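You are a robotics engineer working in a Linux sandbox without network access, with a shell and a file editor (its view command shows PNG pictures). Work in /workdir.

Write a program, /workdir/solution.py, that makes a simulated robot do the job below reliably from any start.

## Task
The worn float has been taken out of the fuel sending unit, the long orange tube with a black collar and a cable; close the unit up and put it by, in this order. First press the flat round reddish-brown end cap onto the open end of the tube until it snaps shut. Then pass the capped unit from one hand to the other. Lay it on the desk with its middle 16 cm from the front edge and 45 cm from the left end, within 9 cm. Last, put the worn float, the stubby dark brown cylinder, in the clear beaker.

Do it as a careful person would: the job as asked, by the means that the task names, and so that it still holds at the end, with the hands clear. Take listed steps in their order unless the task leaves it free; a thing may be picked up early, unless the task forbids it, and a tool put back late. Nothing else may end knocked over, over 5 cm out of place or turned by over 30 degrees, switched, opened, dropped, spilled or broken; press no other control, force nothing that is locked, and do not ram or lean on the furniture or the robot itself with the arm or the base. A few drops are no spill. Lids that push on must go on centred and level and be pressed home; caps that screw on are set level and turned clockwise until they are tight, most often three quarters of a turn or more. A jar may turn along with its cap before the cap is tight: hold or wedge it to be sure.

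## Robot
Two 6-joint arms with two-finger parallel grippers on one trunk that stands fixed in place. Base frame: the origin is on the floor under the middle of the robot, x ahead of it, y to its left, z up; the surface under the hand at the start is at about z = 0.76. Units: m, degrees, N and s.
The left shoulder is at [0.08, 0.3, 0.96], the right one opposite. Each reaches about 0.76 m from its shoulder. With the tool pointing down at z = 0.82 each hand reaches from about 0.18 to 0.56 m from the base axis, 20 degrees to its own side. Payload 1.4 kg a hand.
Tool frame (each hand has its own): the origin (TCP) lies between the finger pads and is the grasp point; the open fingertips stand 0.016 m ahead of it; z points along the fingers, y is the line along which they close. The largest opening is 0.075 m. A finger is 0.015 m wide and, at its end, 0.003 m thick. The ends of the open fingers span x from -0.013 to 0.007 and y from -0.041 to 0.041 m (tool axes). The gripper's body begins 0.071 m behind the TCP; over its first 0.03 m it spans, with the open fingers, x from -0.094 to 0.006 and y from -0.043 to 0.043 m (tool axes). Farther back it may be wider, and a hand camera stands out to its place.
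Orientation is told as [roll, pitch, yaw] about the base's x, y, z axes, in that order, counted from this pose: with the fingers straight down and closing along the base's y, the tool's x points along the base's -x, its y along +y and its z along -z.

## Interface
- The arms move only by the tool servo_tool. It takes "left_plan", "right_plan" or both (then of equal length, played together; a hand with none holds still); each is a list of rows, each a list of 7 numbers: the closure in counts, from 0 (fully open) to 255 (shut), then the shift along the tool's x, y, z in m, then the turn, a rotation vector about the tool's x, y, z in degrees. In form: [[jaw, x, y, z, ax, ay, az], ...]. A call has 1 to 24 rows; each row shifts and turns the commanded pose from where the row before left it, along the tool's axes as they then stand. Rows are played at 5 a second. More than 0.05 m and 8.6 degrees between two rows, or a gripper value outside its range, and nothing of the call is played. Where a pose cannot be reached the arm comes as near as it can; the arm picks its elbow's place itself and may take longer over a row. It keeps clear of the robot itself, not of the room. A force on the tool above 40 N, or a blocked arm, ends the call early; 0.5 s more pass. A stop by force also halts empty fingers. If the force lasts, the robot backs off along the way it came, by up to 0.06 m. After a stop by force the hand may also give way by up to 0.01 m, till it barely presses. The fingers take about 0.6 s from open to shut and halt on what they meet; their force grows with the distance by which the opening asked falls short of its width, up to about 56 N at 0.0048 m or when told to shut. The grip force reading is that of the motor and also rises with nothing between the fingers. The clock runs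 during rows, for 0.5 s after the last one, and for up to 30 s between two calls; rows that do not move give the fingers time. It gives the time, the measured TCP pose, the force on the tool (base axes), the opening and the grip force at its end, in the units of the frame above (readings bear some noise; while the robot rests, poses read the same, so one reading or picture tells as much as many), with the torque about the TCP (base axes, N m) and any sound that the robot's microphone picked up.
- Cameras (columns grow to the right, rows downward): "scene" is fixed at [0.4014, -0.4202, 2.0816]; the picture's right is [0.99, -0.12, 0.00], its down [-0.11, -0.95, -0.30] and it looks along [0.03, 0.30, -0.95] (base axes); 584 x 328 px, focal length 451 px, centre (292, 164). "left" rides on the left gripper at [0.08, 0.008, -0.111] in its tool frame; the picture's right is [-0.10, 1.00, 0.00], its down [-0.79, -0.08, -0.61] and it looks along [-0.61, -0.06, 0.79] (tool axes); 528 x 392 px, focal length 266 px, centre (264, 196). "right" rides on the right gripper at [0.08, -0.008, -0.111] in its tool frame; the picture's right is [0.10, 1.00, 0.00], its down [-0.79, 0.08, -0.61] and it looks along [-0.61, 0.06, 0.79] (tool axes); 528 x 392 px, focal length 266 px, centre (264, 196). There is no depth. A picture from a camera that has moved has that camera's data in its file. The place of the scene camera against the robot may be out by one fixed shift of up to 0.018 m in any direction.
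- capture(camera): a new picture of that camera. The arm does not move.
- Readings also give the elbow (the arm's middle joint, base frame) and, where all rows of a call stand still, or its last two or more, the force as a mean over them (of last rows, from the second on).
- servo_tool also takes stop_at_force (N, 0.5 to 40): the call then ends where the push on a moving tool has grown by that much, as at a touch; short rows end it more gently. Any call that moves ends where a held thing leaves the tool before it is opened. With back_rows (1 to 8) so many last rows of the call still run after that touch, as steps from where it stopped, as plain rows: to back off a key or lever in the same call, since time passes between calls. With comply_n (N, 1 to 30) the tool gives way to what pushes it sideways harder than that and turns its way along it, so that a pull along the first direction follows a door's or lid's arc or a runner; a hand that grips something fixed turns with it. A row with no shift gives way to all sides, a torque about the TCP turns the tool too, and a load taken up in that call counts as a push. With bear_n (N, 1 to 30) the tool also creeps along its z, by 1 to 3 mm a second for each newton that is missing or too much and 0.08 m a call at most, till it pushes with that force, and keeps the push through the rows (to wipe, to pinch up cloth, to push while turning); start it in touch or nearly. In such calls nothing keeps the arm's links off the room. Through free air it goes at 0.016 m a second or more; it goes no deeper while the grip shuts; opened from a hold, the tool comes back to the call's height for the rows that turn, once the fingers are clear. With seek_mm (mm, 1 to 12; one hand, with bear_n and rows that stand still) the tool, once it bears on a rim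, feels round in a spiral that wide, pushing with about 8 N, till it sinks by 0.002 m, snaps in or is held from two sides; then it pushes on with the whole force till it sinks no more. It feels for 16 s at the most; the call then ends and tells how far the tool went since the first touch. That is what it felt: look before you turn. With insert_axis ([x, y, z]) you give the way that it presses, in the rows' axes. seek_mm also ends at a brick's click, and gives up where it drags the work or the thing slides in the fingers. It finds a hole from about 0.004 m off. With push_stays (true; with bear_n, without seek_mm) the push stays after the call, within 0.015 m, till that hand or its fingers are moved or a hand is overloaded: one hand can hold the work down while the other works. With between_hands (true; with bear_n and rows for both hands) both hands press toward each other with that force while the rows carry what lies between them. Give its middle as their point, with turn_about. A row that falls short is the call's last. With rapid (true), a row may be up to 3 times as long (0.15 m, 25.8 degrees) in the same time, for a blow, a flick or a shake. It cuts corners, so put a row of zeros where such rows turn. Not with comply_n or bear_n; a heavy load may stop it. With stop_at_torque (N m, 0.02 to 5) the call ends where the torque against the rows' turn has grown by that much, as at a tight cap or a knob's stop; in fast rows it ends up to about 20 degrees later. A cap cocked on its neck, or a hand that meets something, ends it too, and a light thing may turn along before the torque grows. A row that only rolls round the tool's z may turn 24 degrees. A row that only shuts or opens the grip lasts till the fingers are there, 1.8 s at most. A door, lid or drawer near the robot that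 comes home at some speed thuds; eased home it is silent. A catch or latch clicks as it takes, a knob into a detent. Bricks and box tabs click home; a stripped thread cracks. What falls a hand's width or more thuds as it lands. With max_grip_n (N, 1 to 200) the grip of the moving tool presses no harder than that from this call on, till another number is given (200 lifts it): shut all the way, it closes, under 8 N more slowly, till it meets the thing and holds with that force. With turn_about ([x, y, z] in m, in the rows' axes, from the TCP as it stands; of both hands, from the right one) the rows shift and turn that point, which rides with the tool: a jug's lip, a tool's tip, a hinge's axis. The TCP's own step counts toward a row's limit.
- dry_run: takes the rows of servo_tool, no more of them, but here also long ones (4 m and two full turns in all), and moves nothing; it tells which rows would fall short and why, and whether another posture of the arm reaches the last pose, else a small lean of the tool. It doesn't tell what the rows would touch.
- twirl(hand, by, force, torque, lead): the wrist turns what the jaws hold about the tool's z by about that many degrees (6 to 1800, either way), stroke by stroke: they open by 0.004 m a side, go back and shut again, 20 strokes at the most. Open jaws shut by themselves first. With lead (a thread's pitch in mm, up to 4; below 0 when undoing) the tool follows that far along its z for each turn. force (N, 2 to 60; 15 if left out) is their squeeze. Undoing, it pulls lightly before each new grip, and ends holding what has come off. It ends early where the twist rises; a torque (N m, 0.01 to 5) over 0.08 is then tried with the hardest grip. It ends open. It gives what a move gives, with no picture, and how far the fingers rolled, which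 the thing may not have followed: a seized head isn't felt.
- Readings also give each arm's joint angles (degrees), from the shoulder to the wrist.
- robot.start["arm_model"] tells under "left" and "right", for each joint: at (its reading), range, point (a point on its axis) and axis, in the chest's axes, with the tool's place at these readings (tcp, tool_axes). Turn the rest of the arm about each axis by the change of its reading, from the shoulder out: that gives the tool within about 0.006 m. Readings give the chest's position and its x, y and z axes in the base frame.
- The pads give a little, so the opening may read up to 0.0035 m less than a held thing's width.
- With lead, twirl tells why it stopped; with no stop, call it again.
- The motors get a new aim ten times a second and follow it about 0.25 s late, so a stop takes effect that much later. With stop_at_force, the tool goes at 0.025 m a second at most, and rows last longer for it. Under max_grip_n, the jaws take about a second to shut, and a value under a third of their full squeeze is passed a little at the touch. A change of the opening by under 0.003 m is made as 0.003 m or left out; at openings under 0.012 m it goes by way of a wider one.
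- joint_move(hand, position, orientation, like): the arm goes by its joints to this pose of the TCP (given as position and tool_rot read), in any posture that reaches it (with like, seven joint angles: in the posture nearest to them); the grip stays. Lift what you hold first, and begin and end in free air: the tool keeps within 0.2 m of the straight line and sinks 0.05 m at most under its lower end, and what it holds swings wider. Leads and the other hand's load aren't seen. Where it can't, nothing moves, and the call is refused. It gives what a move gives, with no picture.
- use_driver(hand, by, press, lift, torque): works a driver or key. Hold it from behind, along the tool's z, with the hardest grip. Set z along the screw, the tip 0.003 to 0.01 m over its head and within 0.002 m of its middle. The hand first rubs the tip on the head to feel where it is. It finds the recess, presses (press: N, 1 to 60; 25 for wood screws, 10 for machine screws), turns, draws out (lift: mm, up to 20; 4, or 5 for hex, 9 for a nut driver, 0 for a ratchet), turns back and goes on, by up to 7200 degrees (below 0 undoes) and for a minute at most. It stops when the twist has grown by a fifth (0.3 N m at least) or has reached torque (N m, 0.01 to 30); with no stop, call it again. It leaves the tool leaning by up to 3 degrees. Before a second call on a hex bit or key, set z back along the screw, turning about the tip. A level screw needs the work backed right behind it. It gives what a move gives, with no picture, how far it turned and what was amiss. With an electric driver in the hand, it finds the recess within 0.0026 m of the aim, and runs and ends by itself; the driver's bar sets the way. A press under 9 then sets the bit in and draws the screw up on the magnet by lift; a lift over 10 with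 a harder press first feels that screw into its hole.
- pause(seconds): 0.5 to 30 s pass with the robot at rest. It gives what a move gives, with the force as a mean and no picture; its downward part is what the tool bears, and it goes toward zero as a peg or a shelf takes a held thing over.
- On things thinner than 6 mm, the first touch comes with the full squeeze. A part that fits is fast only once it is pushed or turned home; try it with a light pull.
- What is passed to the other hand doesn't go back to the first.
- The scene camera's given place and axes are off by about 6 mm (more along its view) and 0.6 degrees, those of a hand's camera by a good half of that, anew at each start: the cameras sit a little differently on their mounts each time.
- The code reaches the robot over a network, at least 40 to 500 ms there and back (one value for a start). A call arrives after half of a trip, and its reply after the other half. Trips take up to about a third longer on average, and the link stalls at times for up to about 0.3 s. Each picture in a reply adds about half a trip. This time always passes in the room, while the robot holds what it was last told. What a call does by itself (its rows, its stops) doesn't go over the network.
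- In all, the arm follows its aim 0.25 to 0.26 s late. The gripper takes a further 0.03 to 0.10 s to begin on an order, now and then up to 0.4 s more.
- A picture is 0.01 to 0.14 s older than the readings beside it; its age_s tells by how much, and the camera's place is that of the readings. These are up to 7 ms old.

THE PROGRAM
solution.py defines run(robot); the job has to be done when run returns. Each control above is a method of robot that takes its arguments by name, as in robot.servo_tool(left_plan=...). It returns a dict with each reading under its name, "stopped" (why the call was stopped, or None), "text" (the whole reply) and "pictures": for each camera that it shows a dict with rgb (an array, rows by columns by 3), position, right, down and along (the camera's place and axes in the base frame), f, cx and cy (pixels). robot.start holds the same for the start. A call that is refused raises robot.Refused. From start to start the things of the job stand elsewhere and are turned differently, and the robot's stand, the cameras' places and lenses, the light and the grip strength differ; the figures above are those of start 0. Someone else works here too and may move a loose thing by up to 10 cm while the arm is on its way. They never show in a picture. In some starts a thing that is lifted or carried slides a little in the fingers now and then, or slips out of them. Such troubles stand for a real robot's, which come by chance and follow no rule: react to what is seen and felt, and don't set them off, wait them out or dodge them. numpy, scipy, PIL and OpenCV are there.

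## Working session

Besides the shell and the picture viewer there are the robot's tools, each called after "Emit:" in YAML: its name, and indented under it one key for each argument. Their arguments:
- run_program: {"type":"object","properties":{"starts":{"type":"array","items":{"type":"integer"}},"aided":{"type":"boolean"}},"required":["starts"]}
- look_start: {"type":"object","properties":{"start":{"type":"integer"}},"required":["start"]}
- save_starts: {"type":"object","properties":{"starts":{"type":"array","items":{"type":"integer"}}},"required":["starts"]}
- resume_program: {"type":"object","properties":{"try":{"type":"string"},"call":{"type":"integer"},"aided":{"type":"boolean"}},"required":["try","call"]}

Start 0 reads:
clock: 0.0
left_position: [0.3968, 0.3032, 0.885]
left_tool_rot: [0.4, 0.0, 0.0]
left_contact_force: [-0.5, -0.5, -0.8]
left_torque: [0.0, 0.01, -0.01]
left_grip_width: 0.0751
left_finger_force: 0.0
left_joint angles: [-0.3, 26.7, 0.0, 93.4, 59.9, 90.4, -0.3]
left_elbow: [0.1989, 0.3009, 1.196]
right_position: [0.3963, -0.303, 0.8841]
right_tool_rot: [-0.4, 0.2, 0.1]
right_contact_force: [-0.7, -0.2, -0.1]
right_torque: [-0.01, -0.01, 0.0]
right_grip_width: 0.0751
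right_finger_force: 0.0
right_joint angles: [-0.3, 26.8, 0.0, 93.4, 59.9, 90.4, -0.3]
right_elbow: [0.1988, -0.3011, 1.196]
chest position: [0.0001, -0.0, 0.9598]
chest axes: [[1.0, 0.0, 0.0], [0.0, 1.0, 0.0], [0.0, 0.0, 1.0]]
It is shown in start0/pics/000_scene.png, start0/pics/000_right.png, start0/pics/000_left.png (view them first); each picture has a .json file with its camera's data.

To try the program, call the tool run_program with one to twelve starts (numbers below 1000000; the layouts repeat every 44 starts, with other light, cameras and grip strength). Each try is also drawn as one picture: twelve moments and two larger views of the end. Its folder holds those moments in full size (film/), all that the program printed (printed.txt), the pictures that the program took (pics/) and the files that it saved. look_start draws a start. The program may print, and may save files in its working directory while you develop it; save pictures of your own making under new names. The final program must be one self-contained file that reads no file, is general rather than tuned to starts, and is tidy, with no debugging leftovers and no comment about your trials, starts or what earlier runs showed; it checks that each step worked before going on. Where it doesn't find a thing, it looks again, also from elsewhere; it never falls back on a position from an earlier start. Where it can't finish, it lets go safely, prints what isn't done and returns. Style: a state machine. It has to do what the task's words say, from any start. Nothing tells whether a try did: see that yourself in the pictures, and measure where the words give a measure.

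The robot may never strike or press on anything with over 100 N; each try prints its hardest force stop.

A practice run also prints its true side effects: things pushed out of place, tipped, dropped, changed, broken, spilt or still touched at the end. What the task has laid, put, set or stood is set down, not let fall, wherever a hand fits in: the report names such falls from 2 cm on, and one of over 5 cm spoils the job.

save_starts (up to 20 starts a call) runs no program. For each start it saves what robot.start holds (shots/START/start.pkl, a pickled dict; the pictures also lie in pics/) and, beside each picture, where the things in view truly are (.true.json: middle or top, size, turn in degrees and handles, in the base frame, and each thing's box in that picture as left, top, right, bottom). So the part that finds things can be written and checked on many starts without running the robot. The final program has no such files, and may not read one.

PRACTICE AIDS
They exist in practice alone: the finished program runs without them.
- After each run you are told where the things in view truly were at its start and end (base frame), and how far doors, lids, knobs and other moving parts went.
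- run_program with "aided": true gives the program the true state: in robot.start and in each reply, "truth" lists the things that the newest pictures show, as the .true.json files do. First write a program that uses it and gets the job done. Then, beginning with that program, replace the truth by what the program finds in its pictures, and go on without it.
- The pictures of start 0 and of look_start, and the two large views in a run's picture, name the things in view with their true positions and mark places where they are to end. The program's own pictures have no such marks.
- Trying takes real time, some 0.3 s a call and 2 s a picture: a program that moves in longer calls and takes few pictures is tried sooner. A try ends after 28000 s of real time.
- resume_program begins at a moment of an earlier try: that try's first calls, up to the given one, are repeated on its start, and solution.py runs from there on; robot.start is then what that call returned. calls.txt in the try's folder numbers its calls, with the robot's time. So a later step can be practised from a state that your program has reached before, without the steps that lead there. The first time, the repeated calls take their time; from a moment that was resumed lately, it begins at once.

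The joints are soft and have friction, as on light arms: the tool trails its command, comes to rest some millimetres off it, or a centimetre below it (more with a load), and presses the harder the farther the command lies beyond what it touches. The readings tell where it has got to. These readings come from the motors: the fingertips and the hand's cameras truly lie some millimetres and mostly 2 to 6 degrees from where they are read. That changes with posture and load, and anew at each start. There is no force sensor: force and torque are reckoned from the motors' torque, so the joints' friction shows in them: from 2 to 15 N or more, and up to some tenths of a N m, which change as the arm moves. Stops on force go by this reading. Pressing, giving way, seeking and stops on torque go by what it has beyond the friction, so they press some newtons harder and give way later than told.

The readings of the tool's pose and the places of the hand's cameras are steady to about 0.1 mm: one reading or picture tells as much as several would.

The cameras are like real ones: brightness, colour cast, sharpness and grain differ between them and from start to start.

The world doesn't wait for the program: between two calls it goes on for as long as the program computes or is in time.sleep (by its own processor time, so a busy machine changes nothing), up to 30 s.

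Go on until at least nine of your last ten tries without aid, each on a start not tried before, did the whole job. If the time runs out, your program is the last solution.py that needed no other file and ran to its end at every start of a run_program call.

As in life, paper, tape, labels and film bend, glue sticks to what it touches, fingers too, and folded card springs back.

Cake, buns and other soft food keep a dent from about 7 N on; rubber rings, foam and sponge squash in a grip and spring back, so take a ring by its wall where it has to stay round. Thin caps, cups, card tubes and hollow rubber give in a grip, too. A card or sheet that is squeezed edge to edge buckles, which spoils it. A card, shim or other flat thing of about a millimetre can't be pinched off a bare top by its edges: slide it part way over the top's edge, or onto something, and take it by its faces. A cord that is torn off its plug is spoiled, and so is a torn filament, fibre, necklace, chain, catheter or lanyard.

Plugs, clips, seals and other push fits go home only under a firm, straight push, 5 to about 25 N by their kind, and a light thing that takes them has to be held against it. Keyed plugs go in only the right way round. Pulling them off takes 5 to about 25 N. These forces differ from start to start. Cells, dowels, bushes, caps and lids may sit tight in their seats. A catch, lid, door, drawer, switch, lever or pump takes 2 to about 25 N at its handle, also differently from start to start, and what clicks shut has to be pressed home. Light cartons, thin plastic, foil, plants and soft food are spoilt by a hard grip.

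```bash
cd /workdir; ls -laR . | head -50; cat start0/pics/*.json; nproc; python3 -c "import cv2, scipy, numpy; print(cv2.__version__, scipy.__version__, numpy.__version__)"
```

```text
.:
total 16
drwxr-xr-x  4 agent agent 4096 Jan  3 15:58 .
drwxr-xr-x 22 root  root  4096 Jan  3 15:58 ..
drwxr-xr-x  2 agent agent 4096 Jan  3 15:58 pics
drwxr-xr-x  3 agent agent 4096 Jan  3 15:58 start0

./pics:
total 8
drwxr-xr-x 2 agent agent 4096 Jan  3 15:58 .
drwxr-xr-x 4 agent agent 4096 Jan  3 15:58 ..

./start0:
total 12
drwxr-xr-x 3 agent agent 4096 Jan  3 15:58 .
drwxr-xr-x 4 agent agent 4096 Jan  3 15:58 ..
drwxr-xr-x 2 agent agent 4096 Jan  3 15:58 pics

./start0/pics:
total 852
drwxr-xr-x 2 agent agent   4096 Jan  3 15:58 .
drwxr-xr-x 3 agent agent   4096 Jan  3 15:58 ..
-rw-r--r-- 1 agent agent    195 Jan  1  1970 000_left.json
-rw-r--r-- 1 agent agent 265571 Jan  1  1970 000_left.png
-rw-r--r-- 1 agent agent    199 Jan  1  1970 000_right.json
-rw-r--r-- 1 agent agent 305098 Jan  1  1970 000_right.png
-rw-r--r-- 1 agent agent    199 Jan  1  1970 000_scene.json
-rw-r--r-- 1 agent agent 277341 Jan  1  1970 000_scene.png
{"position": [0.316, 0.31, 0.996], "right": [0.0983, 0.9952, 0.0075], "down": [0.7862, -0.0823, 0.6125], "along": [0.6101, -0.0543, -0.7905], "f": 265.6, "cx": 264.0, "cy": 196.0, "age_s": 0.054}{"position": [0.3161, -0.3106, 0.9956], "right": [-0.0984, 0.9951, -0.0064], "down": [0.7884, 0.0819, 0.6098], "along": [0.6073, 0.055, -0.7925], "f": 265.6, "cx": 264.0, "cy": 196.0, "age_s": 0.038}{"position": [0.4014, -0.4202, 2.0816], "right": [0.9933, -0.1159, 0.0], "down": [-0.1106, -0.9474, -0.3003], "along": [0.0348, 0.2983, -0.9538], "f": 450.6, "cx": 292.0, "cy": 164.0, "age_s": 0.094}2
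4.12.0 1.16.1 2.3.5
```

View /workdir/start0/pics/000_scene.png

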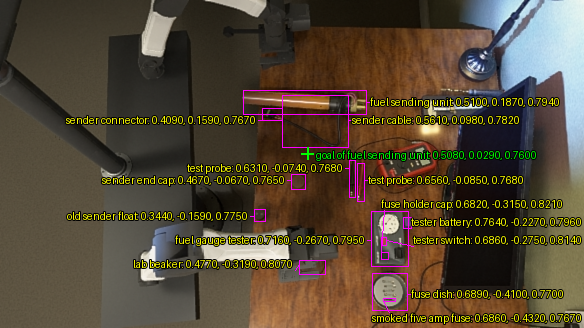

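View /workdir/start0/pics/000_right.png

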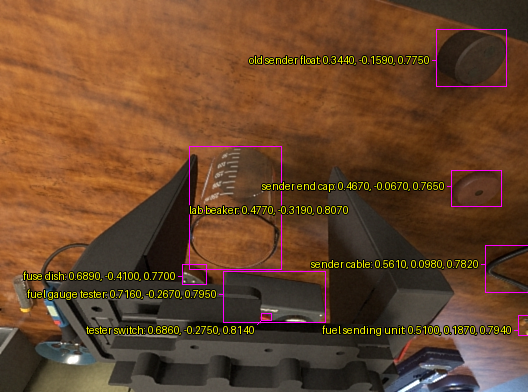

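View /workdir/start0/pics/000_left.png

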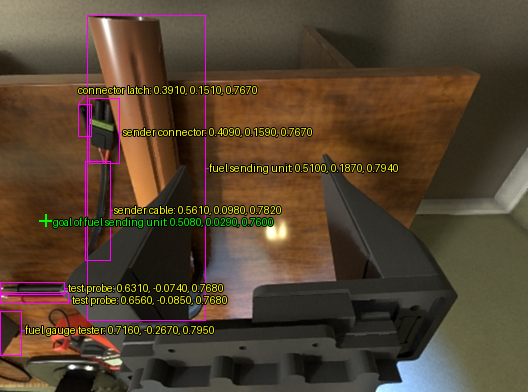

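Emit:
save_starts:
  starts: [0,1,2,3,4,5,6,7,8,9,10,11,12,13,14,15,16,17,18,19]

```text
shots/0: start.pkl, pics/000_scene.true.json, pics/000_right.true.json, pics/000_left.true.json
shots/1: start.pkl, pics/000_scene.true.json, pics/000_right.true.json, pics/000_left.true.json
shots/2: start.pkl, pics/000_scene.true.json, pics/000_right.true.json, pics/000_left.true.json
shots/3: start.pkl, pics/000_scene.true.json, pics/000_right.true.json, pics/000_left.true.json
shots/4: start.pkl, pics/000_scene.true.json, pics/000_right.true.json, pics/000_left.true.json
shots/5: start.pkl, pics/000_scene.true.json, pics/000_right.true.json, pics/000_left.true.json
shots/6: start.pkl, pics/000_scene.true.json, pics/000_right.true.json, pics/000_left.true.json
shots/7: start.pkl, pics/000_scene.true.json, pics/000_right.true.json, pics/000_left.true.json
shots/8: start.pkl, pics/000_scene.true.json, pics/000_right.true.json, pics/000_left.true.json
shots/9: start.pkl, pics/000_scene.true.json, pics/000_right.true.json, pics/000_left.true.json
shots/10: start.pkl, pics/000_scene.true.json, pics/000_right.true.json, pics/000_left.true.json
shots/11: start.pkl, pics/000_scene.true.json, pics/000_right.true.json, pics/000_left.true.json
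shots/12: start.pkl, pics/000_scene.true.json, pics/000_right.true.json, pics/000_left.true.json
shots/13: start.pkl, pics/000_scene.true.json, pics/000_right.true.json, pics/000_left.true.json
shots/14: start.pkl, pics/000_scene.true.json, pics/000_right.true.json, pics/000_left.true.json
shots/15: start.pkl, pics/000_scene.true.json, pics/000_right.true.json, pics/000_left.true.json
shots/16: start.pkl, pics/000_scene.true.json, pics/000_right.true.json, pics/000_left.true.json
shots/17: start.pkl, pics/000_scene.true.json, pics/000_right.true.json, pics/000_left.true.json
shots/18: start.pkl, pics/000_scene.true.json, pics/000_right.true.json, pics/000_left.true.json
shots/19: start.pkl, pics/000_scene.true.json, pics/000_right.true.json, pics/000_left.true.json
```

```bash
cd /workdir; ls -R . | head -60
```

```text
.:
pics
shots
start0

./pics:

./shots:
0
1
10
11
12
13
14
15
16
17
18
19
2
3
4
5
6
7
8
9

./shots/0:
pics
start.pkl

./shots/0/pics:
000_left.json
000_left.png
000_left.true.json
000_right.json
000_right.png
000_right.true.json
000_scene.json
000_scene.png
000_scene.true.json

./shots/1:
pics
start.pkl

./shots/1/pics:
000_left.json
000_left.png
000_left.true.json
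000_right.json
000_right.png
000_right.true.json
000_scene.json
000_scene.png
000_scene.true.json

./shots/10:
```

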